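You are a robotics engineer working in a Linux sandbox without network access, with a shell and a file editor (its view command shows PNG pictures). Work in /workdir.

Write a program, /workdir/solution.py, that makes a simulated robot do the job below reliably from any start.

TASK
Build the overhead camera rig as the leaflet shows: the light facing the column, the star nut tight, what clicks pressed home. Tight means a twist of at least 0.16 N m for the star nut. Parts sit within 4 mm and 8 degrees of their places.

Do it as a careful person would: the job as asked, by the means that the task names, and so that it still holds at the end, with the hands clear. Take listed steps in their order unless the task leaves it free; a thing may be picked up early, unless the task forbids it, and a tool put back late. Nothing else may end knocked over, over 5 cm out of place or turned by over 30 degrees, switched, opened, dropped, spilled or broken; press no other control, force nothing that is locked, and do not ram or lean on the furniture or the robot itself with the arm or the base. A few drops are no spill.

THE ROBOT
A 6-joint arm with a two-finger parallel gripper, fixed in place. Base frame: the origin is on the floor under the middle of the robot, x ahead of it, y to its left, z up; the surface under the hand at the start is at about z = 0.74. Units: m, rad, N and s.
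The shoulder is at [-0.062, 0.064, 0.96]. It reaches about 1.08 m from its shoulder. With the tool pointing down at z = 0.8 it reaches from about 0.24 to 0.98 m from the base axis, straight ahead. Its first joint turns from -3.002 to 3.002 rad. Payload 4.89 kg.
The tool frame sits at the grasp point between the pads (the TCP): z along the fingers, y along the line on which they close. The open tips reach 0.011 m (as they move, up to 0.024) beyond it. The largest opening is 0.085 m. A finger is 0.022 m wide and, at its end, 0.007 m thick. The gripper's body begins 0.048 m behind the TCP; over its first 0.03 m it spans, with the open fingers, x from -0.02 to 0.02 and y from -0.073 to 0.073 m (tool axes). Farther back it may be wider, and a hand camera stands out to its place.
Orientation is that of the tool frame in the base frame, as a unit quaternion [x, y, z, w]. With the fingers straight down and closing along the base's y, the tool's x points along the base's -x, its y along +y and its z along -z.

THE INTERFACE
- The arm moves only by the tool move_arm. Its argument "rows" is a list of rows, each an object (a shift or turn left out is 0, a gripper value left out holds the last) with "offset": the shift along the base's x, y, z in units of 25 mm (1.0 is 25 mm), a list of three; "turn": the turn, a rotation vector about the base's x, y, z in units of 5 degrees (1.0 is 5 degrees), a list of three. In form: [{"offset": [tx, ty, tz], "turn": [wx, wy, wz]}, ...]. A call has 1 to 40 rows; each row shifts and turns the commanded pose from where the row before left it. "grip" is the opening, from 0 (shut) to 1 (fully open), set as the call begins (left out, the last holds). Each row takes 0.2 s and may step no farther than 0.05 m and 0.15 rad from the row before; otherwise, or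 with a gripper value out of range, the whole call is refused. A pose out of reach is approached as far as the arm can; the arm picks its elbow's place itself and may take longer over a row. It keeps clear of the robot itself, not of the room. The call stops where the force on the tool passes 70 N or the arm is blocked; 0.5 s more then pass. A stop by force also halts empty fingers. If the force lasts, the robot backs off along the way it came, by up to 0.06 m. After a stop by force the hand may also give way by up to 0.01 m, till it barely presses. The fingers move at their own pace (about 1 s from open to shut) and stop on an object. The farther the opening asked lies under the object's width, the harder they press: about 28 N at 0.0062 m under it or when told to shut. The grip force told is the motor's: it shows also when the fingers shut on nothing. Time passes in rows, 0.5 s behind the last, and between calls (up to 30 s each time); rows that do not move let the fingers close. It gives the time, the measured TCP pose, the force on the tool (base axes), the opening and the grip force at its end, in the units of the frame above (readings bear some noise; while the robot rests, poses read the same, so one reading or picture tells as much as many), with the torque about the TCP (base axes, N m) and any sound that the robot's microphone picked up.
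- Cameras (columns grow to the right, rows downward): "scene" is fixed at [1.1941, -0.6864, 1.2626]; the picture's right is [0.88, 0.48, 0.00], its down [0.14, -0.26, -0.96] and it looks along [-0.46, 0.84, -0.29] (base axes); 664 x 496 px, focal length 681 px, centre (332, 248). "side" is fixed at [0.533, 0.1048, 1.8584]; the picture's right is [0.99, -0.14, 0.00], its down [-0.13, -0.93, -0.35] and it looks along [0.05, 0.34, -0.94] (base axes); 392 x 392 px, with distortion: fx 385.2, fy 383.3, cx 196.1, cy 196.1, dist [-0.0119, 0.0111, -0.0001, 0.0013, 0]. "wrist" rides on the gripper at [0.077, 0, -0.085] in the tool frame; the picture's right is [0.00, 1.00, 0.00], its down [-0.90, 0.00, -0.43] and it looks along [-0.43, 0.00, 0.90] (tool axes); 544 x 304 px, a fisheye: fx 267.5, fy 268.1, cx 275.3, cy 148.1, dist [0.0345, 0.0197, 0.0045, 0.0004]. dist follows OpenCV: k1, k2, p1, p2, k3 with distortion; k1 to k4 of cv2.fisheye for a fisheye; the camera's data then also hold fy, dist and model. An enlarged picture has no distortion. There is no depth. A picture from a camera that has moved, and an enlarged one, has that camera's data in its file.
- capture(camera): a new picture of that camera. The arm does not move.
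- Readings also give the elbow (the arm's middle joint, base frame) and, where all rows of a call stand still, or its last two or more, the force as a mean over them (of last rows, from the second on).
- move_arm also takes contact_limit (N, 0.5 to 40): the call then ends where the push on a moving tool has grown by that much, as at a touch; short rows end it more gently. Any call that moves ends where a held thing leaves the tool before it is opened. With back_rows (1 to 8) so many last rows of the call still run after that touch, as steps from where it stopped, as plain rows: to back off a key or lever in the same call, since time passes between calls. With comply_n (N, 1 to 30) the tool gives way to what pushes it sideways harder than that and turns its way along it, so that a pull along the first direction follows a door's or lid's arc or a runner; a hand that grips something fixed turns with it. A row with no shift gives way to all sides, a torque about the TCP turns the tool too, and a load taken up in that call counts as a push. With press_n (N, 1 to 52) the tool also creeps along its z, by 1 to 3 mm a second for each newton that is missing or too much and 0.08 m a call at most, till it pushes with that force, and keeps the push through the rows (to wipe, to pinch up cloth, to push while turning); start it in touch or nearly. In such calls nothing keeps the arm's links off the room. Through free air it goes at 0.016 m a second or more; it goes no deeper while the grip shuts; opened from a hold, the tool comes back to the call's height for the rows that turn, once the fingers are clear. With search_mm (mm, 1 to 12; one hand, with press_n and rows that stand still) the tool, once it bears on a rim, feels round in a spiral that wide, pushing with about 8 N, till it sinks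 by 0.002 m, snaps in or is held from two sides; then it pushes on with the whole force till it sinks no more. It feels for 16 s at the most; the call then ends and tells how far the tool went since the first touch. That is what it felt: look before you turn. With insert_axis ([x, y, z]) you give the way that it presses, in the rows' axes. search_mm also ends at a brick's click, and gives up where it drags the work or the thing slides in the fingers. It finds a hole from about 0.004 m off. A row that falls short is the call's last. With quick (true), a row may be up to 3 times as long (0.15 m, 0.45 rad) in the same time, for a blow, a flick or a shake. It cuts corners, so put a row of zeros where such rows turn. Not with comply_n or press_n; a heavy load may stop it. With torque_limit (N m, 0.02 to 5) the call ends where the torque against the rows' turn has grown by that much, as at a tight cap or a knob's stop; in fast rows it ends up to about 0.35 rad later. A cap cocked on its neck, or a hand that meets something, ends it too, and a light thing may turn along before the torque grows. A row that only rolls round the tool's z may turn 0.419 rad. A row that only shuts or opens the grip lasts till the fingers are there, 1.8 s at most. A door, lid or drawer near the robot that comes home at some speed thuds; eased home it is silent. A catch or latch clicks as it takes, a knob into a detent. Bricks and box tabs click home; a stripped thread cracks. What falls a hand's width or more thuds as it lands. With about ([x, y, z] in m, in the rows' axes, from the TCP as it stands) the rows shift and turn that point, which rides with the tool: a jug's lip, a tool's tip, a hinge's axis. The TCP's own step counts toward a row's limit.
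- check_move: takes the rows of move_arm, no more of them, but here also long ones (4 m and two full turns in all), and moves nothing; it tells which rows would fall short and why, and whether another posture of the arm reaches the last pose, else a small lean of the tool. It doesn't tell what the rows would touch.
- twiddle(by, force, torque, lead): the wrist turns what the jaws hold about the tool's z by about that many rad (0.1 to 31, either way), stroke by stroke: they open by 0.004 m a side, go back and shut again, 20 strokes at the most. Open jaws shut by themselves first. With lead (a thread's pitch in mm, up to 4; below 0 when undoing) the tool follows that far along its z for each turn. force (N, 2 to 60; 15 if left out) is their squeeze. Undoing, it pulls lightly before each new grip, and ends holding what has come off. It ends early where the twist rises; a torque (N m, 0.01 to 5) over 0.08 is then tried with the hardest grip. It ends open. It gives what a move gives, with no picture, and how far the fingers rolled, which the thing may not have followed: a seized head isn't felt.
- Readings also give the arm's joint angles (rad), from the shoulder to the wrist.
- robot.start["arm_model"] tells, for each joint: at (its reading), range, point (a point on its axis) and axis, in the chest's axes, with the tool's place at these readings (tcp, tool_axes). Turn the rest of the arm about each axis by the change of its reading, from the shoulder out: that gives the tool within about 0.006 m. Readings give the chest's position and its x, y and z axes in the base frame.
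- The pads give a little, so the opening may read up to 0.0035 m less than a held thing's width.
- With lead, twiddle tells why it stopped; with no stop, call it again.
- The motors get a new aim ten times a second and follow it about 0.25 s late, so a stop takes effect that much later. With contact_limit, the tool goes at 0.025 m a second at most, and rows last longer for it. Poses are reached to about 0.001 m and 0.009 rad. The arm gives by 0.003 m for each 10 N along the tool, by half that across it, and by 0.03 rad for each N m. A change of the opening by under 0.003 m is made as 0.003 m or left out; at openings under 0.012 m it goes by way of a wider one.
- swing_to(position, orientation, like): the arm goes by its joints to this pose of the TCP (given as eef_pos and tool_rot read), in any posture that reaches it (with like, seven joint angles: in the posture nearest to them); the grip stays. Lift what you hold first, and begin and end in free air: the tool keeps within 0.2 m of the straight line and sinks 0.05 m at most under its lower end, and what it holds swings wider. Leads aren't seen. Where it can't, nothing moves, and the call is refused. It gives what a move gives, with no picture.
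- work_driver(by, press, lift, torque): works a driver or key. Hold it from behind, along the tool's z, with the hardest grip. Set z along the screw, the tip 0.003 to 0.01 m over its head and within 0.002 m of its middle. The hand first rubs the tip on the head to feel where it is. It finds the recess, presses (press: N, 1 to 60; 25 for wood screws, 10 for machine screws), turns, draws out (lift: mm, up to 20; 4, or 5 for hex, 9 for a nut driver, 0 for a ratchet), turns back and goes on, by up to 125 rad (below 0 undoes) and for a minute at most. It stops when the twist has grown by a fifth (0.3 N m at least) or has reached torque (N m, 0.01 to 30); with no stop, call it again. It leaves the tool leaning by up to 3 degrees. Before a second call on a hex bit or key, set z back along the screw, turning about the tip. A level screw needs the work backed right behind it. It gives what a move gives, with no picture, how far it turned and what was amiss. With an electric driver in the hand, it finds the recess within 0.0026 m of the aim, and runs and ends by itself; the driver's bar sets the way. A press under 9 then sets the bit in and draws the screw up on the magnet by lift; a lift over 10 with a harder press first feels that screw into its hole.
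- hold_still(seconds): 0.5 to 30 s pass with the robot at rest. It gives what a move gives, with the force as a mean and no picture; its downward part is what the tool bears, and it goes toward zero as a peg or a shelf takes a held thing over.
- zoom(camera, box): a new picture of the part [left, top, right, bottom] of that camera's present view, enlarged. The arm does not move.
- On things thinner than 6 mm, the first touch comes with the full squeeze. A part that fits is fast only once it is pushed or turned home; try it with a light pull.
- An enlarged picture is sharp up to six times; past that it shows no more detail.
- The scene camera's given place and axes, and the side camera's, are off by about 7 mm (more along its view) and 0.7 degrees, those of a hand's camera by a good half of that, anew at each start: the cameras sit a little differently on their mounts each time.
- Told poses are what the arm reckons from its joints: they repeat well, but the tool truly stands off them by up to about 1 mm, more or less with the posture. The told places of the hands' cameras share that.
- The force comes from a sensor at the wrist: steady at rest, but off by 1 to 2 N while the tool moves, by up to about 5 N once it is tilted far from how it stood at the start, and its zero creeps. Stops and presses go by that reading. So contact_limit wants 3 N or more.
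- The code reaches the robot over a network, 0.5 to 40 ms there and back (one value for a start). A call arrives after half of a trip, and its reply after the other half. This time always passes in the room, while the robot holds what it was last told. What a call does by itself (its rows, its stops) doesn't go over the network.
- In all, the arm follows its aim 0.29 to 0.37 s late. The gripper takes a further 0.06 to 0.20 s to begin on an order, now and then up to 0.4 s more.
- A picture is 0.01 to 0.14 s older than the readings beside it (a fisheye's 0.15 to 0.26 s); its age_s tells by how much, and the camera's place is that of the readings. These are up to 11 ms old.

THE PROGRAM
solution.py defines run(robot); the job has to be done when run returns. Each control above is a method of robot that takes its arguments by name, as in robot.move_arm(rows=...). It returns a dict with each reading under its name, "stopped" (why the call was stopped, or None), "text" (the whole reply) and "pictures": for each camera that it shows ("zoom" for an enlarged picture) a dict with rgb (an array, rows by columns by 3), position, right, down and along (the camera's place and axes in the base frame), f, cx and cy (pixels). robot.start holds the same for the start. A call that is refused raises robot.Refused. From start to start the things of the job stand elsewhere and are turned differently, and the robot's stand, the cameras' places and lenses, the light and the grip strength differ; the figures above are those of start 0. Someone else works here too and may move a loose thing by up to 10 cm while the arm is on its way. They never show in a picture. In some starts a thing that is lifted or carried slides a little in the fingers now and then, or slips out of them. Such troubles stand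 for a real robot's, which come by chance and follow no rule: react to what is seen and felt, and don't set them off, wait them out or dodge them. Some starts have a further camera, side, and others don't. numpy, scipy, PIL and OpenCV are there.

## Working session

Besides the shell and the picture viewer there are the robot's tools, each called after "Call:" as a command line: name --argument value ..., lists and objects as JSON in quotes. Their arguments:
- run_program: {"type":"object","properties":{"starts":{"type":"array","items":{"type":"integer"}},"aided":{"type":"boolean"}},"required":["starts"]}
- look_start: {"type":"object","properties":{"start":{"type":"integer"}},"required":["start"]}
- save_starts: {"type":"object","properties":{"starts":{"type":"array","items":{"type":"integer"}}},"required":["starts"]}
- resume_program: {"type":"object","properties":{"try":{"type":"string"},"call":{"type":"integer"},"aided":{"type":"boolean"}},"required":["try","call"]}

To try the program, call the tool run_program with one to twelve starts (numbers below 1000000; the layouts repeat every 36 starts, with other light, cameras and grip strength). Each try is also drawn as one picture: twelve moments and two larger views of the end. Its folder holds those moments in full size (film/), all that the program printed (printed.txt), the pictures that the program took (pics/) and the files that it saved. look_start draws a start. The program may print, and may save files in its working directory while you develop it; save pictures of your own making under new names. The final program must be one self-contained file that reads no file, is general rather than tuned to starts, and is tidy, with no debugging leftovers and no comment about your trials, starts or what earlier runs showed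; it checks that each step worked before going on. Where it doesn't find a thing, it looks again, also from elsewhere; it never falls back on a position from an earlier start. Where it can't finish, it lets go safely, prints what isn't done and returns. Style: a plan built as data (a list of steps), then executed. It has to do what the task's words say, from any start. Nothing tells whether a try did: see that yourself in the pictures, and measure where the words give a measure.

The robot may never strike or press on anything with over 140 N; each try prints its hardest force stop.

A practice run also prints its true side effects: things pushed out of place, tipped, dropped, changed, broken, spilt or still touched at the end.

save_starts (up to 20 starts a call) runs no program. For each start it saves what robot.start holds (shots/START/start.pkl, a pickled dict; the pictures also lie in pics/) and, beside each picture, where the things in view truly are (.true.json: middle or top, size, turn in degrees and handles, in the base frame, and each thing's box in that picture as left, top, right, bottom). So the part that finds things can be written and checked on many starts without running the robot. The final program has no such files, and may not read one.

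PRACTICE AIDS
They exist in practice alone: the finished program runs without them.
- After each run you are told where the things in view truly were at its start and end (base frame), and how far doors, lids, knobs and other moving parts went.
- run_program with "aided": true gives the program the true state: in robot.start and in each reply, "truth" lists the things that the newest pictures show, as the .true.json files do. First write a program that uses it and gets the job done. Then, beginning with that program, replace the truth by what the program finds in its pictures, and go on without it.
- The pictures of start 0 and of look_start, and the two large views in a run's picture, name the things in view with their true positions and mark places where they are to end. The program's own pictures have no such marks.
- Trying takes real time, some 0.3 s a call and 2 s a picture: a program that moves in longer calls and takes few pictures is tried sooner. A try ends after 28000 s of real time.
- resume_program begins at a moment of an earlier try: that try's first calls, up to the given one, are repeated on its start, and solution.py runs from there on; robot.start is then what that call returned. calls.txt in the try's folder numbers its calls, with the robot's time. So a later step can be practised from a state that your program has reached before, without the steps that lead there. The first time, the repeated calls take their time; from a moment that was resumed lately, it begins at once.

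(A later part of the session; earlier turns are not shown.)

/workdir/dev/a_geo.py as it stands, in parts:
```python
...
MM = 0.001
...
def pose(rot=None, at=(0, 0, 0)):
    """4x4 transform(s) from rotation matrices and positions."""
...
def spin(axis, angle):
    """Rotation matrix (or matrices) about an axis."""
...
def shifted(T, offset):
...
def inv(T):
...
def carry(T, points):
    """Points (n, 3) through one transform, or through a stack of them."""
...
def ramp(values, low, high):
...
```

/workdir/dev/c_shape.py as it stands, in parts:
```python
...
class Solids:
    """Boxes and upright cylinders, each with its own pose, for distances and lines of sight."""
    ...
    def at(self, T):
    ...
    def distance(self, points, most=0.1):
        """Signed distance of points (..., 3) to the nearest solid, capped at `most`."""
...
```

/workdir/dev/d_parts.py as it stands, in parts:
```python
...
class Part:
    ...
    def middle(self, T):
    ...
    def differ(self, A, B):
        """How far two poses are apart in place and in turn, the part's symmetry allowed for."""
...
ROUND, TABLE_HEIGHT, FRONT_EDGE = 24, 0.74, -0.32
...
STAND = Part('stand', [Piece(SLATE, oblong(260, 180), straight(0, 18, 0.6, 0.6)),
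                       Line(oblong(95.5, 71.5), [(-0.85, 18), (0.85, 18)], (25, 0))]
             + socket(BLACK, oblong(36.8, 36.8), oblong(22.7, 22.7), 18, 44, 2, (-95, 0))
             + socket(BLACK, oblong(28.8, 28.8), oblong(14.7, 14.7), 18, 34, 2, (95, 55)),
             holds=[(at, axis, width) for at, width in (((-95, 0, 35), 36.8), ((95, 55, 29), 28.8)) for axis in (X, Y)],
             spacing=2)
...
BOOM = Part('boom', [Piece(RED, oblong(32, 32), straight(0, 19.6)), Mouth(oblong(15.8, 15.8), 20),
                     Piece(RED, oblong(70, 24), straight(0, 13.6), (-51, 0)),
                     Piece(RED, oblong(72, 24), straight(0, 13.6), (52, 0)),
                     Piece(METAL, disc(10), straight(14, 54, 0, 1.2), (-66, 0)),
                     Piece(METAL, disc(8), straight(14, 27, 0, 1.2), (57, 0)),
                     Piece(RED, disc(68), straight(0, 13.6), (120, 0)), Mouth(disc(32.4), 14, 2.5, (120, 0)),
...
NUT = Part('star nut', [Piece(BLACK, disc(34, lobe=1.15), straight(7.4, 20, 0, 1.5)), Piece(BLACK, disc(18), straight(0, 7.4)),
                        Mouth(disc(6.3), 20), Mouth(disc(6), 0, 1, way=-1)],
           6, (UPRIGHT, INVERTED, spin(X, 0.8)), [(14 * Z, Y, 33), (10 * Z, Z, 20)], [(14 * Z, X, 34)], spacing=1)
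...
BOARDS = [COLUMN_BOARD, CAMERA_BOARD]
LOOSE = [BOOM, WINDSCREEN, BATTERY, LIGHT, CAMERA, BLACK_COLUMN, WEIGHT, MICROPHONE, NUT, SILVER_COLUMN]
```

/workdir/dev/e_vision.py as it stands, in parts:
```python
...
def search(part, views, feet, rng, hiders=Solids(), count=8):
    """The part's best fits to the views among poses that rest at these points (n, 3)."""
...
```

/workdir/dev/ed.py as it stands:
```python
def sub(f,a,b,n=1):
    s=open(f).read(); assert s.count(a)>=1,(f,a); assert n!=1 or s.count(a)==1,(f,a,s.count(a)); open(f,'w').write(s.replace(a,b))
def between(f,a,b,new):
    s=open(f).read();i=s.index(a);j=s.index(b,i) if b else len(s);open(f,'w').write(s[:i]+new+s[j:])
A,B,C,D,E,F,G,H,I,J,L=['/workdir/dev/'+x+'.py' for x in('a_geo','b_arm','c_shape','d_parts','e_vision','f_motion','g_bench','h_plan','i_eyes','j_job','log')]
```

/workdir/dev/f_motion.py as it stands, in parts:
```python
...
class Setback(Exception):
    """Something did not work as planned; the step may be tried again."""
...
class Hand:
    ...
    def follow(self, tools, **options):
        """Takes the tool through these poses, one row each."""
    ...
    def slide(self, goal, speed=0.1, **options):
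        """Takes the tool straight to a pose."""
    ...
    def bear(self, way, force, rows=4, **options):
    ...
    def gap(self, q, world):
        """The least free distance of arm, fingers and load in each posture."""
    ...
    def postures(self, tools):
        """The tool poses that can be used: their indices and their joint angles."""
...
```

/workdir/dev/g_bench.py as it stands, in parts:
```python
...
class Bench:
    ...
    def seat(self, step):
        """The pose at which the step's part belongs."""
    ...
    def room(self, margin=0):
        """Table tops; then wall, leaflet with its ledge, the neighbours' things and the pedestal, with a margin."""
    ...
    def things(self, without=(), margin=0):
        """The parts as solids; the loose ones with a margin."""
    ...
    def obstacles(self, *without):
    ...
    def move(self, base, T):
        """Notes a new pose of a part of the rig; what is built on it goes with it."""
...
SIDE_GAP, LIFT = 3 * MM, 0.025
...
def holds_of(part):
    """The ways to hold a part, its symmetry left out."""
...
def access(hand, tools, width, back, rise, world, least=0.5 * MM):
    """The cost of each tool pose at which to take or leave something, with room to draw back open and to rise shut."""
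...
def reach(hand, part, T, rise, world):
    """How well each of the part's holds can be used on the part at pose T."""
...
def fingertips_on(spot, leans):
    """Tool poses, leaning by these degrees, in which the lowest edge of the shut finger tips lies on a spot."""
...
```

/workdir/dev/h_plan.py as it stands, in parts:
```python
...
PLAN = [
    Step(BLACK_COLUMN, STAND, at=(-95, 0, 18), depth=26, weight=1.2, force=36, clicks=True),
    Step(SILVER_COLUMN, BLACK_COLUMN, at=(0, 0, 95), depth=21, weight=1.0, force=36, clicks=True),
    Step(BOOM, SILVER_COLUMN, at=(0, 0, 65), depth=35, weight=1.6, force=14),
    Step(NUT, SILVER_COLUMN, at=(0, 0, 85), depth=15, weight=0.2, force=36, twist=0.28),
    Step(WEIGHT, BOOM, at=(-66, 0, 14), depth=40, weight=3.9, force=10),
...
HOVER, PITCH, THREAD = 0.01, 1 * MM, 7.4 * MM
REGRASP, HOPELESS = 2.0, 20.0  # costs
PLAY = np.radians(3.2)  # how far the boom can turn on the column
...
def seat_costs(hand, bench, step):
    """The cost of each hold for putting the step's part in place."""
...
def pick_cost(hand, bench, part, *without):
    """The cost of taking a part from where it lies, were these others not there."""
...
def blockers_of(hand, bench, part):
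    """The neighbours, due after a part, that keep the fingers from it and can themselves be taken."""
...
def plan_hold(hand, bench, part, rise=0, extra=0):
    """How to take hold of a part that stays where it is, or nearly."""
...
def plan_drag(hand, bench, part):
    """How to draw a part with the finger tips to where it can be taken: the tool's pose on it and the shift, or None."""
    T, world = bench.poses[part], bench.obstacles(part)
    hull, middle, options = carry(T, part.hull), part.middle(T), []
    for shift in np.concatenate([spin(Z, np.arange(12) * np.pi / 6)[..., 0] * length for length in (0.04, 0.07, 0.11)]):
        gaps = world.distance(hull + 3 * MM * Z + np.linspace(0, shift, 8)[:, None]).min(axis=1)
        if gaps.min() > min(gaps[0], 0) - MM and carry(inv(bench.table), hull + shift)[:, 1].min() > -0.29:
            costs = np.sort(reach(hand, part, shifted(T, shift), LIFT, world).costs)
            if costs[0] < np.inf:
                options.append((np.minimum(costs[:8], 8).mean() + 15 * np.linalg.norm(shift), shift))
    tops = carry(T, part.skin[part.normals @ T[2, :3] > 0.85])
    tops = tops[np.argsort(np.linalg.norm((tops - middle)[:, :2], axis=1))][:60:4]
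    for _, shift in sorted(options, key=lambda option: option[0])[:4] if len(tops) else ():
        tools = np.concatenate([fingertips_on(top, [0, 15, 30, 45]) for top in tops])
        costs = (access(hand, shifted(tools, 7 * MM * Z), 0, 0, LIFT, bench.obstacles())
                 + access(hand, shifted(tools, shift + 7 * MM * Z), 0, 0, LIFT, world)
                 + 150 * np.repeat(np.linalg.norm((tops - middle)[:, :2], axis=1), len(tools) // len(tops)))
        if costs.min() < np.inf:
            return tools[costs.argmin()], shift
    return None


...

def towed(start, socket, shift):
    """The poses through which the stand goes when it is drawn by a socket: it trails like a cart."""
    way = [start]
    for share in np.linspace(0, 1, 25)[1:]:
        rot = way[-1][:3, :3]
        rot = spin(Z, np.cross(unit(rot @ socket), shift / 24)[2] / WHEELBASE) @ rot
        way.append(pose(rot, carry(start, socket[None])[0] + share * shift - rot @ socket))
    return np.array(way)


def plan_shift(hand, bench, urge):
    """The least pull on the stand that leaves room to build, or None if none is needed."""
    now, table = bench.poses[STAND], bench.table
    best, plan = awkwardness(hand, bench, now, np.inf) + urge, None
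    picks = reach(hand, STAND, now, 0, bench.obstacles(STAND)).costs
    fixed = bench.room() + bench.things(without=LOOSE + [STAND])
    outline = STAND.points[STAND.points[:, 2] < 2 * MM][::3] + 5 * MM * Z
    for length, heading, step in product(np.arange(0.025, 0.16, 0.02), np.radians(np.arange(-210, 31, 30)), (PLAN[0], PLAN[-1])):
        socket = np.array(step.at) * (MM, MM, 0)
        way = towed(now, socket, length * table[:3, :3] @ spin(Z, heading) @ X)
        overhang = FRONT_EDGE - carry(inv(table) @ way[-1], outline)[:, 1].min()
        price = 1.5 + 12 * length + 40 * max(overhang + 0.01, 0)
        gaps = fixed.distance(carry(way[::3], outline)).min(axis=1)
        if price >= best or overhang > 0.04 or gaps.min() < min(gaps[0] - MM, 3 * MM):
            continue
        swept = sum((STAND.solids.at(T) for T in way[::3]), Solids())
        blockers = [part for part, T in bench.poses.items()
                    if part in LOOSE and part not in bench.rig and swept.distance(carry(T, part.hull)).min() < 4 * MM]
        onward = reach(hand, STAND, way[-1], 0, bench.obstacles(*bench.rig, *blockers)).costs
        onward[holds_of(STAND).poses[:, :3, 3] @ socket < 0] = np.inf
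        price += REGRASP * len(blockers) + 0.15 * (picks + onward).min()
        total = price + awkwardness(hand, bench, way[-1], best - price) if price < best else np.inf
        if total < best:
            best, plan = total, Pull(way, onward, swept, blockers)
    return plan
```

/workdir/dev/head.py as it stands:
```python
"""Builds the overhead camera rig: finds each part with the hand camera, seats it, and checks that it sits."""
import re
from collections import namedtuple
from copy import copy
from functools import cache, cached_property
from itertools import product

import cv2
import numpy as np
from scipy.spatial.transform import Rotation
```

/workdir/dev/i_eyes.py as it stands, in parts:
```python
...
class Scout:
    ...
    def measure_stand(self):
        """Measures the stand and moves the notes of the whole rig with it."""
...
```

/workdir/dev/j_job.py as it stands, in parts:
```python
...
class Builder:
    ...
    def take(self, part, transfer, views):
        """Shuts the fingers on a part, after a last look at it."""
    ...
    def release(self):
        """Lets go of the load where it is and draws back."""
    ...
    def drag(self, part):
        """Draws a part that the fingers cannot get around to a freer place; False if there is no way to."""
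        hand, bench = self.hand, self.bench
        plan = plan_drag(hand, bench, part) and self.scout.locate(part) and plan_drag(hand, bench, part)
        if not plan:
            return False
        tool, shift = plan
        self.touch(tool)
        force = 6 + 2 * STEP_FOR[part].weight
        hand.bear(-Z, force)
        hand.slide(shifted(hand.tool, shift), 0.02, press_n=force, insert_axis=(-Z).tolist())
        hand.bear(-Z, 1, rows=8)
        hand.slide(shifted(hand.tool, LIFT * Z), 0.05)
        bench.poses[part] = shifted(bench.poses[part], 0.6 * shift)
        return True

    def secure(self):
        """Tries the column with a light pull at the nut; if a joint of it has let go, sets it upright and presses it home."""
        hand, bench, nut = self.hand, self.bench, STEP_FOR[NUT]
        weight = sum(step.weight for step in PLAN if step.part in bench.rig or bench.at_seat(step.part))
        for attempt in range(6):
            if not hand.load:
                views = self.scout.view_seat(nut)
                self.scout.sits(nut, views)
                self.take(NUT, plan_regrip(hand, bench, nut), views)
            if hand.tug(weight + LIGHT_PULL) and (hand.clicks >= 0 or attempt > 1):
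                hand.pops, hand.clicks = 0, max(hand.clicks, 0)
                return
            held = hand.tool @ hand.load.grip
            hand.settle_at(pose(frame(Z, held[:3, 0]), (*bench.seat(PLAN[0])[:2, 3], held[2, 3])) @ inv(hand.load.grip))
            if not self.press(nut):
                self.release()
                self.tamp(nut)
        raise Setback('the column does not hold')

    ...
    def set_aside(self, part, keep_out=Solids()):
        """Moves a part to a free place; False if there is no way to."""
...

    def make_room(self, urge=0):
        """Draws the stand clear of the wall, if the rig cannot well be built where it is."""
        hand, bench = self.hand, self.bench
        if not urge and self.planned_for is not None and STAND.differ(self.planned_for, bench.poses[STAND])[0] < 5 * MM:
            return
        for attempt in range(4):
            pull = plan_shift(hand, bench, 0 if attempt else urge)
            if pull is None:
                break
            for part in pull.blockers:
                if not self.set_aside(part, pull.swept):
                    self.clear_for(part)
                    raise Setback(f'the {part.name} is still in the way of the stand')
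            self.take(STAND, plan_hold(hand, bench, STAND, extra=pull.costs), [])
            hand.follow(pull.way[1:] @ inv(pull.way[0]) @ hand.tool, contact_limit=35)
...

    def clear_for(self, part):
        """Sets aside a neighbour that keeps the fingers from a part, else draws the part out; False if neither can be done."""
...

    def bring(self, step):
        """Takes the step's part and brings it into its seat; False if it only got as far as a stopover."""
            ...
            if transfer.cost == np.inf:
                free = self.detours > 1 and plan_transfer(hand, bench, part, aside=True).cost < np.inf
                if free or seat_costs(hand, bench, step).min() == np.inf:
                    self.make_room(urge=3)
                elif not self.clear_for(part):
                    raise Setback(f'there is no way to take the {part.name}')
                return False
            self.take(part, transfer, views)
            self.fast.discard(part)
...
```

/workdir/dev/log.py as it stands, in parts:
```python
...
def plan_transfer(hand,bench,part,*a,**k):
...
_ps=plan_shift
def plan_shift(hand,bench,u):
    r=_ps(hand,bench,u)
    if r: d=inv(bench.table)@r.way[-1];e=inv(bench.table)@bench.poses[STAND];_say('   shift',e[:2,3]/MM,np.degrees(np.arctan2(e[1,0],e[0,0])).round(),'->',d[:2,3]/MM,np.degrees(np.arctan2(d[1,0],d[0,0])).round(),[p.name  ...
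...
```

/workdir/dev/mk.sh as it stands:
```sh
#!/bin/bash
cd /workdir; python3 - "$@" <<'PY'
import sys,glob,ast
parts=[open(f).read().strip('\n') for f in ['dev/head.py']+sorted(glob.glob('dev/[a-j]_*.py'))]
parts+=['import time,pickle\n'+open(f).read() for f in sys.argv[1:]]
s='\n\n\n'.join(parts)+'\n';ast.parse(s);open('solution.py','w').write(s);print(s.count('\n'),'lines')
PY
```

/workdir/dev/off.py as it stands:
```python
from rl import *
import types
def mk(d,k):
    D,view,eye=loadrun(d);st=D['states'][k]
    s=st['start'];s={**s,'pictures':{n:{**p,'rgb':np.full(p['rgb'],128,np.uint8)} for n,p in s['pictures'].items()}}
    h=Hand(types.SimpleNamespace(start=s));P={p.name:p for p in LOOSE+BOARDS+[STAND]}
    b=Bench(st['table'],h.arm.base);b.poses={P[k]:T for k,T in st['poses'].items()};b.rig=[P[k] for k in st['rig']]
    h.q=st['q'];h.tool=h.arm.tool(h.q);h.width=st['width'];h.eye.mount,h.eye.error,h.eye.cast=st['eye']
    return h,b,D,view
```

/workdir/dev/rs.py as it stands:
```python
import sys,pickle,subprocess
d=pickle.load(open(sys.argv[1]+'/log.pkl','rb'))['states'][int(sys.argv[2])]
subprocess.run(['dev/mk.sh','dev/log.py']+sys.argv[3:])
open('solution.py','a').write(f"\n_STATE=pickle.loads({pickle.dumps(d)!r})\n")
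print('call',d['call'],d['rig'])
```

```bash
cd /workdir/dev; python3 - <<'E'
from ed import *
between(H,"    for _, shift in sorted(options, key=lambda option: option[0])[:4] if len(tops) else ():","def towed(",'''    for _, shift in sorted(options, key=lambda option: option[0])[:6] if len(tops) else ():
        tools = np.concatenate([fingertips_on(top, [0, 15, 30, 45]) for top in tops])
        costs = (access(hand, shifted(tools, 7 * MM * Z), 0, 0, LIFT, bench.obstacles())
                 + access(hand, shifted(tools, shift + 7 * MM * Z), 0, 0, LIFT, world)
                 + 150 * np.repeat(np.linalg.norm((tops - middle)[:, :2], axis=1), len(tools) // len(tops)))
        way = np.linspace(0, shift, 6)
        way = np.r_[way, way[1:] - np.ptp(hull[:, 2]) * Z]  # the hand sinks if the finger tips slip off
        for tool in tools[np.argsort(costs)[:min(np.isfinite(costs).sum(), 60)]]:
            usable, q = hand.postures(pose(tool[:3, :3], tool[:3, 3] + way))
            if len(usable) == len(way) and hand.arm.gap(q, world).min() > 0:
                return tool, shift
    return None


def awkwardness(hand, bench, stand, wanted, bound):
    """How hard it would be with the stand at this pose to take the wanted parts and to seat the rest; infinite past the bound."""
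    trial = copy(bench)
    trial.poses = dict(bench.poses)
    trial.move(STAND, stand)
    total = sum(min(pick_cost(hand, trial, part), HOPELESS) for part in wanted)
    trial.table, trial.last_seen = bench.table @ pose(None, -6 * MM * Y), {}
    trial.poses = {part: T for part, T in trial.poses.items() if part in bench.rig + BOARDS}
    steps = [step for step in PLAN if step.part not in bench.rig]
    for step in steps:
        trial.poses[step.part] = seat = trial.seat(step) @ pose(spin(Z, PLAY * (step.part is BOOM)))
        way = np.concatenate([carry(shifted(seat, rise * Z), step.part.hull) for rise in (0, step.depth * MM + HOVER)])
        total += 6 * ramp(bench.room().distance(way).min(), 12 * MM, 0) ** 2
    for step in steps[::-1]:
        if total < bound:
            total += np.clip(seat_costs(hand, trial, step).min() - 1, 0, HOPELESS)
        del trial.poses[step.part]
    return total if total < bound else np.inf


''')
sub(H,'''def plan_shift(hand, bench, urge):
    """The least pull on the stand that leaves room to build, or None if none is needed."""''','''def plan_shift(hand, bench, urge, wanted):
    """The least pull on the stand that leaves room to build and to take the wanted parts, or None if none helps."""''')
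sub(H,"awkwardness(hand, bench, now, np.inf)","awkwardness(hand, bench, now, wanted, np.inf)")
sub(H,"awkwardness(hand, bench, way[-1], best - price)","awkwardness(hand, bench, way[-1], wanted, best - price)")
sub(H,'''        blockers = [part for part, T in bench.poses.items()
                    if part in LOOSE and part not in bench.rig and swept.distance(carry(T, part.hull)).min() < 4 * MM]
''','''        blockers = [part for part, T in bench.poses.items() if part in LOOSE and part not in bench.rig
                    and swept.distance(carry(T, part.hull) - 4 * MM * Z).min() < (-2 if part in wanted else 4) * MM]
        if set(blockers) & set(wanted):
            continue
''')
between(J,"        hand.bear(-Z, force)\n","    def secure(",'''        hand.bear(-Z, force)
        start, legs = hand.tool, int(np.linalg.norm(shift) / 0.02)
        for _ in range(legs):
            hand.slide(shifted(hand.tool, shift / legs), 0.02, press_n=force, insert_axis=(-Z).tolist())
            if hand.stopped or (start - hand.tool)[2, 3] > 10 * MM:
                break
        bench.poses[part] = shifted(bench.poses[part], (hand.tool - start)[:3, 3] * (0.6, 0.6, 0))
        hand.bear(-Z, 1, rows=8)
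        hand.slide(shifted(hand.tool, LIFT * Z), 0.05)
        return True

''')
between(J,"    def make_room(","    def clear_for(",'''    def shift_stand(self, urge=0, wanted=()):
        """Draws the stand to where the rig is better built and these parts are better taken; False if it stays."""
        hand, bench = self.hand, self.bench
        pull = plan_shift(hand, bench, urge, wanted)
        if pull is None:
            return False
        for part in pull.blockers:
            if not self.set_aside(part, pull.swept):
                self.clear_for(part)
                raise Setback(f'the {part.name} is still in the way of the stand')
        self.take(STAND, plan_hold(hand, bench, STAND, extra=pull.costs), [])
        hand.follow(pull.way[1:] @ inv(pull.way[0]) @ hand.tool, contact_limit=35)
        self.release()
        bench.poses[STAND], moved = pull.way[0], bench.poses[STAND]
        bench.move(STAND, moved)
        self.scout.measure_stand()
        return True

    def make_room(self):
        """Draws the stand clear of the wall, if the rig cannot well be built where it is."""
        if self.planned_for is None or STAND.differ(self.planned_for, self.bench.poses[STAND])[0] > 5 * MM:
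            for _ in range(4):
                if not self.shift_stand():
                    break
            self.planned_for = self.bench.poses[STAND]

''')
sub(J,'''                free = self.detours > 1 and plan_transfer(hand, bench, part, aside=True).cost < np.inf
                if free or seat_costs(hand, bench, step).min() == np.inf:
                    self.make_room(urge=3)
                elif not self.clear_for(part):
                    raise Setback(f'there is no way to take the {part.name}')
                return False
''','''                self.unblock(step)
                return False
''')
sub(J,'''    def bring(self, step):''','''    def unblock(self, step):
        """Moves what keeps the step's part from being brought to its seat: the stand, a neighbour or the part itself."""
        hand, bench, part = self.hand, self.bench, step.part
        free = self.detours > 1 and plan_transfer(hand, bench, part, aside=True).cost < np.inf
        if free or seat_costs(hand, bench, step).min() == np.inf:
            self.shift_stand(urge=3)
        elif blockers_of(hand, bench, part) or not self.shift_stand(wanted=[part]):
            if not self.clear_for(part):
                raise Setback(f'there is no way to take the {part.name}')

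    def bring(self, step):''')
sub(L,"def plan_shift(hand,bench,u):\n    r=_ps(hand,bench,u)","def plan_shift(hand,bench,u,w):\n    r=_ps(hand,bench,u,w)")
E
grep -n "plan_shift\|awkwardness" *.py | grep -v "^[a-j]_"; cd ..; dev/mk.sh dev/log.py; grep -l "> drag" runs/*/log.txt
cat > /tmp/t.py <<'E'
import sys; sys.path.insert(0,'/workdir/dev')
from off import *
import time
np.set_printoptions(precision=3,suppress=True,linewidth=200)
for k,f in ((8,90),(9,116)):
    h,b,D,view=mk('runs/038_start50',k)
    b.poses[NUT]=D['fits'][f]['pose']
    t=time.time();r=plan_shift(h,b,0,[NUT]);print(time.time()-t)
    if r:
        for T in (r.way[0],r.way[-1]): d=inv(b.table)@T;print(d[:2,3],np.degrees(np.arctan2(d[1,0],d[0,0])),[p.name for p in r.blockers])
    t=time.time();r=plan_drag(h,b,NUT);print('drag',r and r[1],time.time()-t)
E
python3 /tmp/t.py
```

```text
log.py:66:_ps=plan_shift
log.py:67:def plan_shift(hand,bench,u,w):
q.py:15:m('shift',lambda:plan_shift(h,b,3))
t5.py:24:    out.append(f'{S.xy(bench.poses[STAND])}{ya(bench.poses[STAND])} awk {awkwardness(h,bench,bench.poses[STAND],np.inf):.1f}')
t5.py:26:        r=plan_shift(h,bench,0)
t5.py:30:        bench.move(STAND,r.way[-1]);out.append(f'PULL {sock} {S.xy(r.way[-1])}{ya(r.way[-1])} awk {awkwardness(h,bench,bench.poses[STAND],np.inf):.1f} {time.time()-t:.0f}s')
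2470 lines
runs/033_start1/log.txt
runs/034_start1/log.txt
runs/034_start12/log.txt
runs/034_start16/log.txt
runs/036_start12/log.txt
runs/038_start37/log.txt
runs/038_start50/log.txt
1.5986242294311523
drag [-0.07  0.    0.  ] 1.5889427661895752
1.4656188488006592
drag None 0.7488443851470947
```

```bash
cd /workdir; sed -i 's/awkwardness(h,bench,bench.poses\[STAND\],np.inf)/awkwardness(h,bench,bench.poses[STAND],(),np.inf)/g; s/plan_shift(h,bench,0)/plan_shift(h,bench,0,())/' dev/t5.py; cat > /tmp/t.py <<'E'
import sys; sys.path.insert(0,'/workdir/dev')
from off import *
import time
np.set_printoptions(precision=3,suppress=True,linewidth=200)
h,b,D,view=mk('runs/038_start50',8)
b.poses[NUT]=D['fits'][90]['pose']
hand,bench,wanted=h,b,[NUT]
now, table = bench.poses[STAND], bench.table
print(inv(table)@now,{p.name:(carry(inv(b.table),p.middle(T)[None])[0]*1000).round().tolist() for p,T in b.poses.items()})
best=awkwardness(hand, bench, now, wanted, np.inf);print(best)
picks = reach(hand, STAND, now, 0, bench.obstacles(STAND)).costs
print(picks.min(), holds_of(STAND).poses[np.isfinite(picks)][:,0,3].round(2))
fixed = bench.room() + bench.things(without=LOOSE + [STAND])
outline = STAND.points[STAND.points[:, 2] < 2 * MM][::3] + 5 * MM * Z
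for length, heading, step in product(np.arange(0.025, 0.16, 0.04), np.radians(np.arange(-210, 31, 30)), (PLAN[0], PLAN[-1])):
        socket = np.array(step.at) * (MM, MM, 0)
        way = towed(now, socket, length * table[:3, :3] @ spin(Z, heading) @ X)
        overhang = FRONT_EDGE - carry(inv(table) @ way[-1], outline)[:, 1].min()
        gaps = fixed.distance(carry(way[::3], outline)).min(axis=1)
        if overhang > 0.04 or gaps.min() < min(gaps[0] - MM, 3 * MM): continue
        swept = sum((STAND.solids.at(T) for T in way[::3]), Solids())
        g=swept.distance(carry(b.poses[NUT], NUT.hull) - 4 * MM * Z).min()
        onward = reach(hand, STAND, way[-1], 0, bench.obstacles(*bench.rig)).costs
        onward[holds_of(STAND).poses[:, :3, 3] @ socket < 0] = np.inf
        print(round(length,3),round(np.degrees(heading)),step.part.name,round(g,4),(picks+onward).min().round(2),awkwardness(hand, bench, way[-1], wanted, 100))
E
python3 /tmp/t.py
```

```text
[[ 1.     0.021 -0.     0.034]
 [-0.021  1.     0.001 -0.226]
 [ 0.    -0.001  1.    -0.   ]
 [ 0.     0.     0.     1.   ]] {'stand': [34.0, -226.0, 22.0], 'column board': [-303.0, -154.0, 8.0], 'camera board': [298.0, -164.0, 8.0], 'black column': [-61.0, -223.0, 77.0], 'silver column': [-60.0, -224.0, 164.0], 'boom': [-24.0, -224.0, 204.0], 'light': [423.0, -165.0, 15.0], 'battery': [342.0, -48.0, 20.0], 'camera': [59.0, -45.0, 31.0], 'counterweight': [-170.0, -133.0, 20.0], 'star nut': [-114.0, -154.0, 16.0], 'microphone': [361.0, -260.0, 19.0], 'windscreen': [261.0, -127.0, 27.0]}
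20.0
0.62834208885918 [-0.1  -0.1  -0.1  -0.1  -0.1  -0.1  -0.1  -0.1  -0.1  -0.1   0.1   0.1   0.1   0.1   0.1   0.1   0.1   0.1   0.1   0.1   0.1   0.11  0.1   0.11  0.11  0.1   0.1   0.1   0.1   0.1   0.11  0.1   0.11]
0.025 -210 black column -0.0086 1.25 20.0
0.025 -210 light -0.0087 1.83 20.0
0.025 -180 black column -0.0086 1.26 20.0
0.025 -180 light -0.0087 1.82 20.0
0.025 -150 black column -0.0086 1.26 20.0
0.025 -150 light -0.0086 1.82 20.0
0.025 -120 black column -0.0076 1.26 20.0
0.025 -120 light -0.0065 1.83 20.0
0.025 -90 black column -0.0006 1.26 20.0
0.025 -90 light 0.0027 1.83 20.0
0.065 -210 black column -0.009 1.26 20.0
0.065 -210 light -0.009 1.9 20.0
0.065 -180 black column -0.009 1.26 20.0
0.065 -180 light -0.009 1.82 20.0
0.065 -150 black column -0.0086 1.26 20.0
0.065 -150 light -0.0088 1.83 20.0
```

```bash
cd /workdir; for d in 034_start1 034_start12 034_start16 036_start12 038_start37; do echo == $d; W=170 dev/ln.sh runs/$d 1 5000 | grep -A14 "> drag" | grep "drag\|press_n\|fit\|cl: 4" | head -24; done
```

```text
== 034_start1
1108.1 > drag camera #563
1124.7 #568 {15,cl: 4} [931 416 808.6] F [1.3 -2.5 -0.2] w 0 27.5 STOP15 
1126.2 #569 {4,press_n: 9.2} [930.8 415.9 808.4] F [-1.1 -2.6 10.1] w 0 26.7 
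1128.9 #570 {10,press_n: 9.2} [931.6 375.4 797.6] F [0.8 -3.1 -1.3] w 0 28.2 
1131.2 #571 {8,press_n: 1.0} [931.6 375.4 790.7] F [0.5 -3 -0.9] w 0 28.4 
1145.9 fit 101 boom [109,110] q=0.51 n=318 moved [-0 0 0.] [-0 -0 -0.] at [656.37 568.92 946.86] tilt 1.8
1161.7 fit 102 camera [111,112] q=0.25 n=265 moved [-1.17 2.03 0.77] [3.71 4.45 6.18] at [936.32 405.74 763.09] tilt 90.7
1161.7 fit 103 camera [111,112] q=0.65 n=342 moved [-0.15 -0.29 0.17] [-0.11 0.05 0.02] at [946.85 418.66 762.45] tilt 90.0
1161.7 > drag camera #588
1172 #591 {15,cl: 4} [940.9 407.5 808.6] F [0.3 -2.7 -0.8] w 0 27.3 STOP15 
1173.5 #592 {4,press_n: 9.2} [941 407.4 808.5] F [-1.5 -2.3 9.8] w 0 27 
1176.2 #593 {10,press_n: 9.2} [940.8 367.3 794.] F [0.4 -2.7 -1.3] w 0 26.8 
1178.5 #594 {8,press_n: 1.0} [940.8 367.1 786.3] F [0.4 -3.2 -0.5] w 0 26.7 
1194.7 fit 104 boom [113,114] q=0.51 n=319 moved [-0 0 0.] [-0 -0 -0.] at [656.44 568.77 946.84] tilt 1.8
1211.1 fit 105 camera [115,116] q=0.24 n=274 moved [-2.12 1.04 1.67] [0.04 -0.61 1.69] at [944.73 395.7 764.12] tilt 89.5
1211.1 fit 106 camera [115,116] q=0.70 n=247 moved [0.03 -0.1 0.05] [-0.05 0.07 0.05] at [955.69 411.35 762.3] tilt 90.0
== 034_start12
 504 > drag star nut #263
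 504 ! Setback in drag there is no way to take the star nut
 524.8 fit 53 silver column [59,60] q=0.43 n=212 moved [0 0 -0.] [-0 0 -0.] at [376.65 -399.75 903.6] tilt 0.2
 545.5 fit 54 star nut [61,62] q=0.79 n=385 moved [0.06 -0.09 -0.01] [-0.07 -0.11 0.04] at [632.6 -393.33 750.02] tilt 0.7
 545.5 fit 55 star nut [61,62] q=0.75 n=384 moved [-0.21 -0.01 0.25] [0.08 0.09 0.08] at [632.39 -393.37 750.26] tilt 0.6
 545.5 > drag star nut #282
 557.9 #286 {15,cl: 4} [618.4 -378.4 780.1] F [-2.4 -1 1.9] w 0 35.2 STOP15 
 559.4 #287 {4,press_n: 6.4} [618.3 -378.4 780.1] F [-2.9 -0.1 7.7] w 0 34.5 
 562.3 #288 {11,press_n: 6.4} [638 -345 780.1] F [-3.7 -2.6 6.2] w 0 35.3 
 564.6 #289 {8,press_n: 1.0} [638 -344.2 780.3] F [-2.5 -1.1 0.7] w 0 35.3 
 587 fit 56 silver column [63,64] q=0.42 n=209 moved [0 0 -0.] [-0 0 -0.] at [376.83 -399.77 903.52] tilt 0.1
 605.7 fit 57 star nut [65,66] q=0.17 n=406 moved [0.48 2.96 -0.28] [13.4 4.58 3.44] at [644.87 -369.63 749.98] tilt 13.6
 605.7 fit 58 star nut [65,66] q=0.75 n=361 moved [-0.28 -0.08 0.32] [0.09 0.09 0.24] at [652.66 -359.58 750.45] tilt 0.7
 616.6 fit 59 star nut [65,66,67] q=0.78 n=506 moved [-0.34 0.55 -0.52] [0.15 0.21 0.08] at [652.33 -359.04 749.93] tilt 0.4
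1500.5 > drag light #811
1517.4 #815 {15,cl: 4} [465.8 -208 791.1] F [0.9 -0.2 0.4] w 0 35.1 STOP15 
1518.9 #816 {4,press_n: 7.2} [465.5 -208 790.8] F [-0.8 0.8 6.2] w 0 33.5 
1521.8 #817 {11,press_n: 7.2} [433 -227.8 790.5] F [2.7 2.1 7.7] w 0 34.3 
1524.1 #818 {8,press_n: 1.0} [431 -227.4 790.5] F [0.3 0.7 2.5] w 0 35.3 
1551.4 fit 138 stand [138,139] q=0.53 n=305 moved [0 -0 0.] [0 0 -0.] at [321.6 -477.62 762.19] tilt 0.2
1576.5 fit 139 light [140,141] q=0.26 n=363 moved [-2.29 -3.78 6.45] [-3.23 20.3 -7.08] at [449.87 -227.19 765.16] tilt 109.6
1576.5 fit 140 light [140,141] q=0.86 n=378 moved [-0.02 0.08 0.16] [0.01 0.05 -0.01] at [439 -230.5 758.37] tilt 89.8
1650.7 > drag light #877
1666.5 #881 {15,cl: 4} [473.8 -209.8 856.9] F [0.3 -0.4 0.] w 0 35.4 STOP15 
== 034_start16
 589 > drag black column #279
 600 #282 {15,cl: 4} [490.1 571.5 788.8] F [0.3 -0.1 -1.] w 0 25.7 STOP15 
 601.4 #283 {4,press_n: 8.4} [490.1 571.5 788.7] F [-0.9 -2.1 9.] w 0 25.7 
 604 #284 {10,press_n: 8.4} [451.6 572.2 788.7] F [4.5 -1.6 9.3] w 0 26.2 
 606.3 #285 {8,press_n: 1.0} [449.5 571.6 788.7] F [0.9 -0.8 1.7] w 0 25.5 
 618.7 fit 58 stand [64,65] q=0.51 n=325 moved [0 0 0.] [0 0 -0.] at [558.83 433.47 762.78] tilt 0.1
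 630 fit 59 black column [66,67] q=0.42 n=343 moved [-2.09 7.97 -1.15] [0.97 0.47 0.01] at [469.5 578.55 750.23] tilt 89.7
 630 fit 60 black column [66,67] q=0.68 n=305 moved [-0.11 -0.22 0.1] [0.01 0.05 0.02] at [455.11 569.29 751.] tilt 89.4
 640.6 fit 61 black column [66,67,68] q=0.69 n=499 moved [-0.57 0.21 0.9] [-0.12 -0.08 0.03] at [454.54 569.5 751.89] tilt 89.4
== 036_start12
 243.9 > drag star nut #114
 280.8 fit 27 black column [26,27] q=0.74 n=213 moved [1.16 -0.54 -2.81] [0.32 -0.18 1.08] at [624.91 -282.44 806.18] tilt 0.2
 280.8 fit 28 black column [26,27] q=0.69 n=213 moved [-0.01 -0.12 0.21] [-0 -0 0.01] at [624.89 -282.59 806.63] tilt 0.3
 290.4 fit 29 black column [26,27,28] q=0.73 n=354 moved [-0.35 0.43 0.01] [0.14 0.08 0.04] at [624.54 -282.16 806.64] tilt 0.2
 351.6 > drag star nut #165
 377.4 fit 37 star nut [35,36] q=0.75 n=398 moved [-0.01 -0.89 -0.96] [-0.11 1.17 -0.56] at [632.81 -393.04 750.51] tilt 0.4
 377.4 fit 38 star nut [35,36] q=0.72 n=398 moved [-0.04 0 0.06] [0.03 0.01 0.03] at [632.77 -393.03 750.57] tilt 0.4
 390.1 #180 {15,cl: 4} [629 -382.2 784.6] F [-0.9 -1.7 2.5] w 0 31.7 STOP15 
 391.6 #181 {4,press_n: 6.4} [629.1 -382 784.5] F [-1.1 -1 5.2] w 0 32 
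 394.5 #182 {11,press_n: 6.4} [647.9 -349.5 784.9] F [-2.4 -3 7.3] w 0 34 
 396.8 #183 {8,press_n: 1.0} [648.8 -348.9 784.8] F [-1.1 -1.9 1.3] w 0 32.3 
 423 fit 39 star nut [37,38] q=0.22 n=413 moved [0.64 0.88 1.32] [-3.05 0.07 -5.39] at [645.41 -371.37 751.89] tilt 3.4
 423 fit 40 star nut [37,38] q=0.73 n=382 moved [-0.1 -0.08 -0.08] [0.05 0.12 -0.23] at [652.42 -359.43 750.24] tilt 0.5
== 038_start37
 137 > drag camera #63
 156.4 fit 12 camera [17,18] q=0.69 n=269 moved [0.64 -0.96 1.36] [-0 -0.91 -0.38] at [938.7 428.69 762.29] tilt 90.0
 156.4 fit 13 camera [17,18] q=0.63 n=269 moved [-0.01 -0.04 0.09] [-0.09 -0.03 -0.04] at [938.69 428.65 762.37] tilt 90.0
 174.6 #76 {15,cl: 4} [931.8 416.7 809.] F [0.4 0.9 0.1] w 0 30.3 STOP15 
 176 #77 {4,press_n: 9.2} [931.8 416.6 808.9] F [-1.4 0.9 10.4] w 0 27.9 
 178.7 #78 {10,press_n: 9.2} [932.2 376.7 798.1] F [0.5 1.1 -1.] w 0 30.7 
 180.9 #79 {8,press_n: 1.0} [932.2 376.2 793.5] F [-0.3 0.1 1.6] w 0 30.5 
 204.6 fit 14 black column [19,20] q=0.78 n=268 moved [-0.06 -0.34 0.25] [-0.02 -0.19 0.] at [447.84 799.15 806.45] tilt 0.1
 825.2 > drag camera #421
 837.1 fit 75 camera [73,74] q=0.71 n=244 moved [0.53 -0.75 -0.44] [0.08 -0.14 0.01] at [950.72 418.32 761.97] tilt 90.1
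 837.1 fit 76 camera [73,74] q=0.67 n=245 moved [0.03 -0.13 0.13] [0.07 0.13 0.07] at [950.75 418.2 762.08] tilt 90.2
 853.9 #432 {15,cl: 4} [945 405.5 809.1] F [0.7 1.7 -0.3] w 0 27.7 STOP15 
 855.3 #433 {4,press_n: 9.2} [945.2 406 809.] F [-1.3 1 9.8] w 0 27.9 
 858 #434 {10,press_n: 9.2} [944.8 366.6 801.9] F [0.5 1.7 -1.2] w 0 28.9 
 860.2 #435 {8,press_n: 1.0} [944.5 366.4 795.3] F [0.4 1.7 -0.6] w 0 28.7 
 875.6 fit 77 boom [75,76] q=0.55 n=313 moved [-0 0 0.] [0 -0 -0.] at [638.46 550.7 946.74] tilt 1.7
 887.9 fit 78 camera [77,78] q=0.31 n=257 moved [-0.6 1.92 -0.58] [0.84 -2.02 2.63] at [950.15 396.12 761.5] tilt 88.1
 887.9 fit 79 camera [77,78] q=0.71 n=359 moved [0.02 -0.06 0.05] [-0.05 0.03 0.04] at [961.23 407.12 762.18] tilt 90.2
```

```bash
cd /workdir; cat > /tmp/t.py <<'E'
import sys,re; sys.path.insert(0,'/workdir/dev')
from off import *
import time
np.set_printoptions(precision=3,suppress=True,linewidth=200)
P={p.name:p for p in LOOSE}
for d in '034_start1 034_start12 034_start16 036_start12 038_start37 038_start50'.split():
    k=None
    for l in open(f'runs/{d}/log.txt'):
        m=re.search(r'= state (\d+)',l)
        if m:k=int(m[1])
        m=re.search(r'> drag (.*) #',l)
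        if m and k is not None:
            try: h,b,D,view=mk('runs/'+d,k)
            except Exception as e: print(d,k,'x',e);continue
            p=P[m[1]]
            if p in b.poses:
                r=plan_drag(h,b,p);print(d,k,p.name,round(pick_cost(h,b,p),2),r and r[1])
E
python3 /tmp/t.py
```

```text
034_start1 9 camera inf [ 0.035 -0.061  0.   ]
034_start1 10 camera 2.78 [ 0.035 -0.02   0.   ]
034_start12 5 star nut inf None
034_start12 6 star nut inf None
034_start12 15 light 0.83 [-0.035 -0.02   0.   ]
034_start12 17 light 0.1 [0.02  0.035 0.   ]
034_start12 18 light 0.03 [-0.02   0.035  0.   ]
034_start12 19 light 0.02 [-0.035 -0.02   0.   ]
034_start12 20 light 0.03 [0.02  0.035 0.   ]
034_start12 21 light 0.99 [-0.04  0.    0.  ]
034_start12 22 light 0.83 [-0.035  0.02   0.   ]
034_start12 23 light 0.98 [-0.035  0.02   0.   ]
034_start12 24 light 0.85 [-0.035 -0.02   0.   ]
034_start12 25 light 0.88 [ 0.02  -0.035  0.   ]
034_start12 26 light 0.92 [-0.035 -0.02   0.   ]
034_start12 27 light 0.91 [ 0.02  -0.035  0.   ]
034_start12 29 light 0.82 [-0.035 -0.02   0.   ]
034_start12 31 light 0.13 [0.04 0.   0.  ]
034_start12 32 light 0.02 [0.02  0.035 0.   ]
034_start12 42 light 1.38 [-0.02   0.035  0.   ]
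034_start12 43 light 1.05 [-0.061  0.035  0.   ]
034_start12 44 light 1.17 [-0.035  0.02   0.   ]
034_start12 45 light 1.26 [-0.02   0.035  0.   ]
034_start12 46 light 0.88 [-0.035  0.02   0.   ]
034_start12 48 light 0.82 [-0.035 -0.02   0.   ]
034_start12 49 light 1.01 [-0.035 -0.02   0.   ]
034_start12 50 light 0.83 [ 0.   -0.04  0.  ]
034_start12 51 light 0.88 [ 0.   -0.04  0.  ]
034_start12 52 light 0.97 [0.02  0.035 0.   ]
034_start12 53 light 1.01 [-0.02   0.035  0.   ]
034_start12 54 light 0.77 [-0.02   0.035  0.   ]
034_start12 55 light 1.01 [-0.02   0.035  0.   ]
034_start12 56 light 0.87 [-0.02   0.035  0.   ]
034_start12 57 light 0.86 [0.02  0.035 0.   ]
034_start12 58 light 1.01 [ 0.   -0.04  0.  ]
034_start12 59 light 0.95 [-0.02  -0.035  0.   ]
034_start12 60 light 1.05 [ 0.   -0.04  0.  ]
034_start12 61 light 0.81 [0.02  0.035 0.   ]
034_start12 62 light 1.03 [0.02  0.035 0.   ]
034_start12 63 light 0.92 [ 0.   -0.04  0.  ]
034_start12 64 light 0.96 [0.02  0.035 0.   ]
034_start12 65 light 0.88 [-0.02  -0.035  0.   ]
034_start12 66 light 0.82 [ 0.   -0.04  0.  ]
034_start12 67 light 0.93 [-0.02  -0.035  0.   ]
034_start12 68 light 0.89 [0.02  0.035 0.   ]
034_start12 69 light 0.9 [-0.02  -0.035  0.   ]
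034_start12 70 light 0.85 [0.02  0.035 0.   ]
034_start12 71 light 0.91 [-0.02  -0.035  0.   ]
034_start12 72 light 0.81 [ 0.   -0.04  0.  ]
034_start12 73 light 0.94 [-0.02   0.035  0.   ]
034_start12 74 light 0.77 [-0.02   0.035  0.   ]
034_start12 75 light 0.9 [ 0.   -0.04  0.  ]
034_start12 76 light 0.99 [ 0.   -0.04  0.  ]
034_start12 77 light 0.8 [-0.02   0.035  0.   ]
034_start12 78 light 0.78 [-0.02   0.035  0.   ]
034_start12 79 light 0.9 [0.02  0.035 0.   ]
034_start12 80 light 1.05 [ 0.   -0.04  0.  ]
034_start12 81 light 0.83 [0.02  0.035 0.   ]
034_start12 82 light 1.04 [ 0.   -0.04  0.  ]
034_start12 83 light 0.77 [0.02  0.035 0.   ]
034_start12 84 light 1.05 [ 0.   -0.04  0.  ]
034_start12 85 light 0.85 [ 0.   -0.04  0.  ]
034_start12 86 light 1.05 [ 0.   -0.04  0.  ]
034_start12 87 light 0.83 [ 0.   -0.04  0.  ]
034_start12 88 light 1.01 [ 0.   -0.04  0.  ]
034_start12 89 light 0.85 [-0.02  -0.035  0.   ]
034_start12 90 light 1.01 [ 0.   -0.04  0.  ]
034_start12 91 light 0.78 [ 0.   -0.04  0.  ]
034_start12 92 light 1.01 [ 0.02  -0.035  0.   ]
034_start12 93 light 0.83 [ 0.   -0.04  0.  ]
034_start12 94 light 1.01 [ 0.02  -0.035  0.   ]
034_start12 95 light 0.76 [0.   0.04 0.  ]
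034_start12 96 light 1.01 [0.02  0.035 0.   ]
034_start12 97 light 0.84 [0.   0.04 0.  ]
034_start12 98 light 0.92 [0.02  0.035 0.   ]
034_start12 99 light 1.01 [0.02  0.035 0.   ]
034_start12 100 light 0.85 [0.   0.04 0.  ]
034_start12 101 light 0.84 [ 0.   -0.04  0.  ]
034_start12 102 light 1.01 [0.   0.04 0.  ]
034_start12 103 light 0.78 [0.02  0.035 0.   ]
034_start12 104 light 0.88 [0.02  0.035 0.   ]
034_start12 105 light 0.9 [ 0.   -0.04  0.  ]
034_start12 106 light 0.75 [0.   0.04 0.  ]
034_start12 107 light 0.91 [ 0.   -0.04  0.  ]
034_start12 108 light 0.94 [0.   0.04 0.  ]
034_start12 109 light 0.94 [0.02  0.035 0.   ]
034_start12 110 light 0.83 [0.   0.04 0.  ]
034_start12 111 light 1.01 [0.02  0.035 0.   ]
034_start12 112 light 0.94 [0.02  0.035 0.   ]
034_start12 113 light 1.05 [0.02  0.035 0.   ]
034_start12 114 light 0.83 [ 0.   -0.04  0.  ]
034_start12 115 light 0.85 [ 0.   -0.04  0.  ]
034_start12 116 light 1.05 [-0.035 -0.02   0.   ]
034_start12 117 light 0.86 [ 0.   -0.04  0.  ]
034_start12 118 light 0.77 [0.   0.04 0.  ]
034_start12 119 light 0.89 [0.02  0.035 0.   ]
036_start12 1 star nut inf None
036_start12 2 star nut inf [0.02  0.035 0.   ]
038_start37 1 camera inf [ 0.   -0.04  0.  ]
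038_start37 7 camera 2.89 [ 0.035 -0.02   0.   ]
038_start50 7 star nut 1.7 [-0.035 -0.02   0.   ]
038_start50 8 star nut inf [-0.07  0.    0.  ]
038_start50 9 star nut 1.32 [-0.035 -0.02   0.   ]
```

```bash
cd /workdir/dev; python3 - <<'E'
from ed import *
sub(H,"hand.arm.gap(q, world).min() > 0:","hand.arm.gap(q, world).min() > -4 * MM:")
E
cd ..; dev/mk.sh dev/log.py; python3 /tmp/t.py | grep -v light; python3 dev/rs.py runs/038_start44 14
```

```text
2470 lines
034_start1 9 camera inf [ 0.035 -0.061  0.   ]
034_start1 10 camera 2.78 [ 0.035 -0.02   0.   ]
034_start12 5 star nut inf None
034_start12 6 star nut inf None
036_start12 1 star nut inf None
036_start12 2 star nut inf [0.02  0.035 0.   ]
038_start37 1 camera inf [ 0.   -0.04  0.  ]
038_start37 7 camera 2.89 [ 0.035 -0.02   0.   ]
038_start50 7 star nut 1.7 [-0.035 -0.02   0.   ]
038_start50 8 star nut inf [-0.095 -0.055  0.   ]
038_start50 9 star nut 1.32 [-0.035 -0.02   0.   ]
2470 lines
call 679 ['stand', 'black column', 'silver column', 'boom', 'star nut', 'counterweight', 'camera']
```

Call:
resume_program --try "runs/038_start44" --call 679

```text
start 44: the program ran to its end; ended at 4076 s after 1613 calls; force stops 6, the hardest at 70 N; side effects: none; picture: runs/039_start44/film.png
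truly, at the start (base frame, m): slate stand middle [0.431, 0.426, 0.762], turned 140.0 degrees; red boom middle [0.236, 0.645, 0.775], turned -46.0 degrees; counterweight middle [0.217, 0.818, 0.759], turned -45.0 degrees; small camera middle [0.748, 0.338, 0.779], turned 104.0 degrees; black column middle [0.318, 0.791, 0.806], turned -46.0 degrees; silver column middle [0.387, 0.719, 0.798], turned -46.0 degrees; star nut middle [0.47, 0.587, 0.75], turned 85.0 degrees; battery pack middle [0.62, 0.449, 0.751], turned -58.0 degrees; microphone middle [0.701, 0.269, 0.759], turned 68.0 degrees; foam windscreen middle [0.647, 0.257, 0.768], turned -51.0 degrees; video light middle [0.815, 0.248, 0.758], turned 75.0 degrees; leaflet middle [0.593, 0.573, 1.05], turned -45.0 degrees; column board middle [0.295, 0.7, 0.748], turned -46.0 degrees
truly, at the end (base frame, m): slate stand middle [0.43, 0.425, 0.762], turned 139.0 degrees; red boom middle [0.477, 0.386, 0.945], turned 139.0 degrees; counterweight middle [0.552, 0.321, 0.948], turned -39.0 degrees; small camera middle [0.412, 0.442, 0.937], turned 142.0 degrees; black column middle [0.502, 0.363, 0.816], turned -131.0 degrees; silver column middle [0.502, 0.363, 0.904], turned -131.0 degrees; star nut middle [0.502, 0.363, 0.949], turned 87.0 degrees; battery pack middle [0.412, 0.443, 0.975], turned -38.0 degrees; microphone middle [0.701, 0.269, 0.759], turned 94.0 degrees; foam windscreen middle [0.647, 0.257, 0.768], turned -51.0 degrees; video light middle [0.815, 0.248, 0.758], turned 80.0 degrees; leaflet middle [0.593, 0.573, 1.05], turned -45.0 degrees; camera board middle [0.682, 0.251, 0.748], turned -50.0 degrees
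setback: the battery did not click
setback: the battery did not click
setback: the battery did not click
setback: the battery did not click
setback: the battery did not click
setback: the battery did not click
setback: the battery did not click
setback: the battery did not click
setback: the battery did not click
setback: the battery did not click
setback: the battery did not click
not done: battery, microphone, windscreen, light
cpu 120
```

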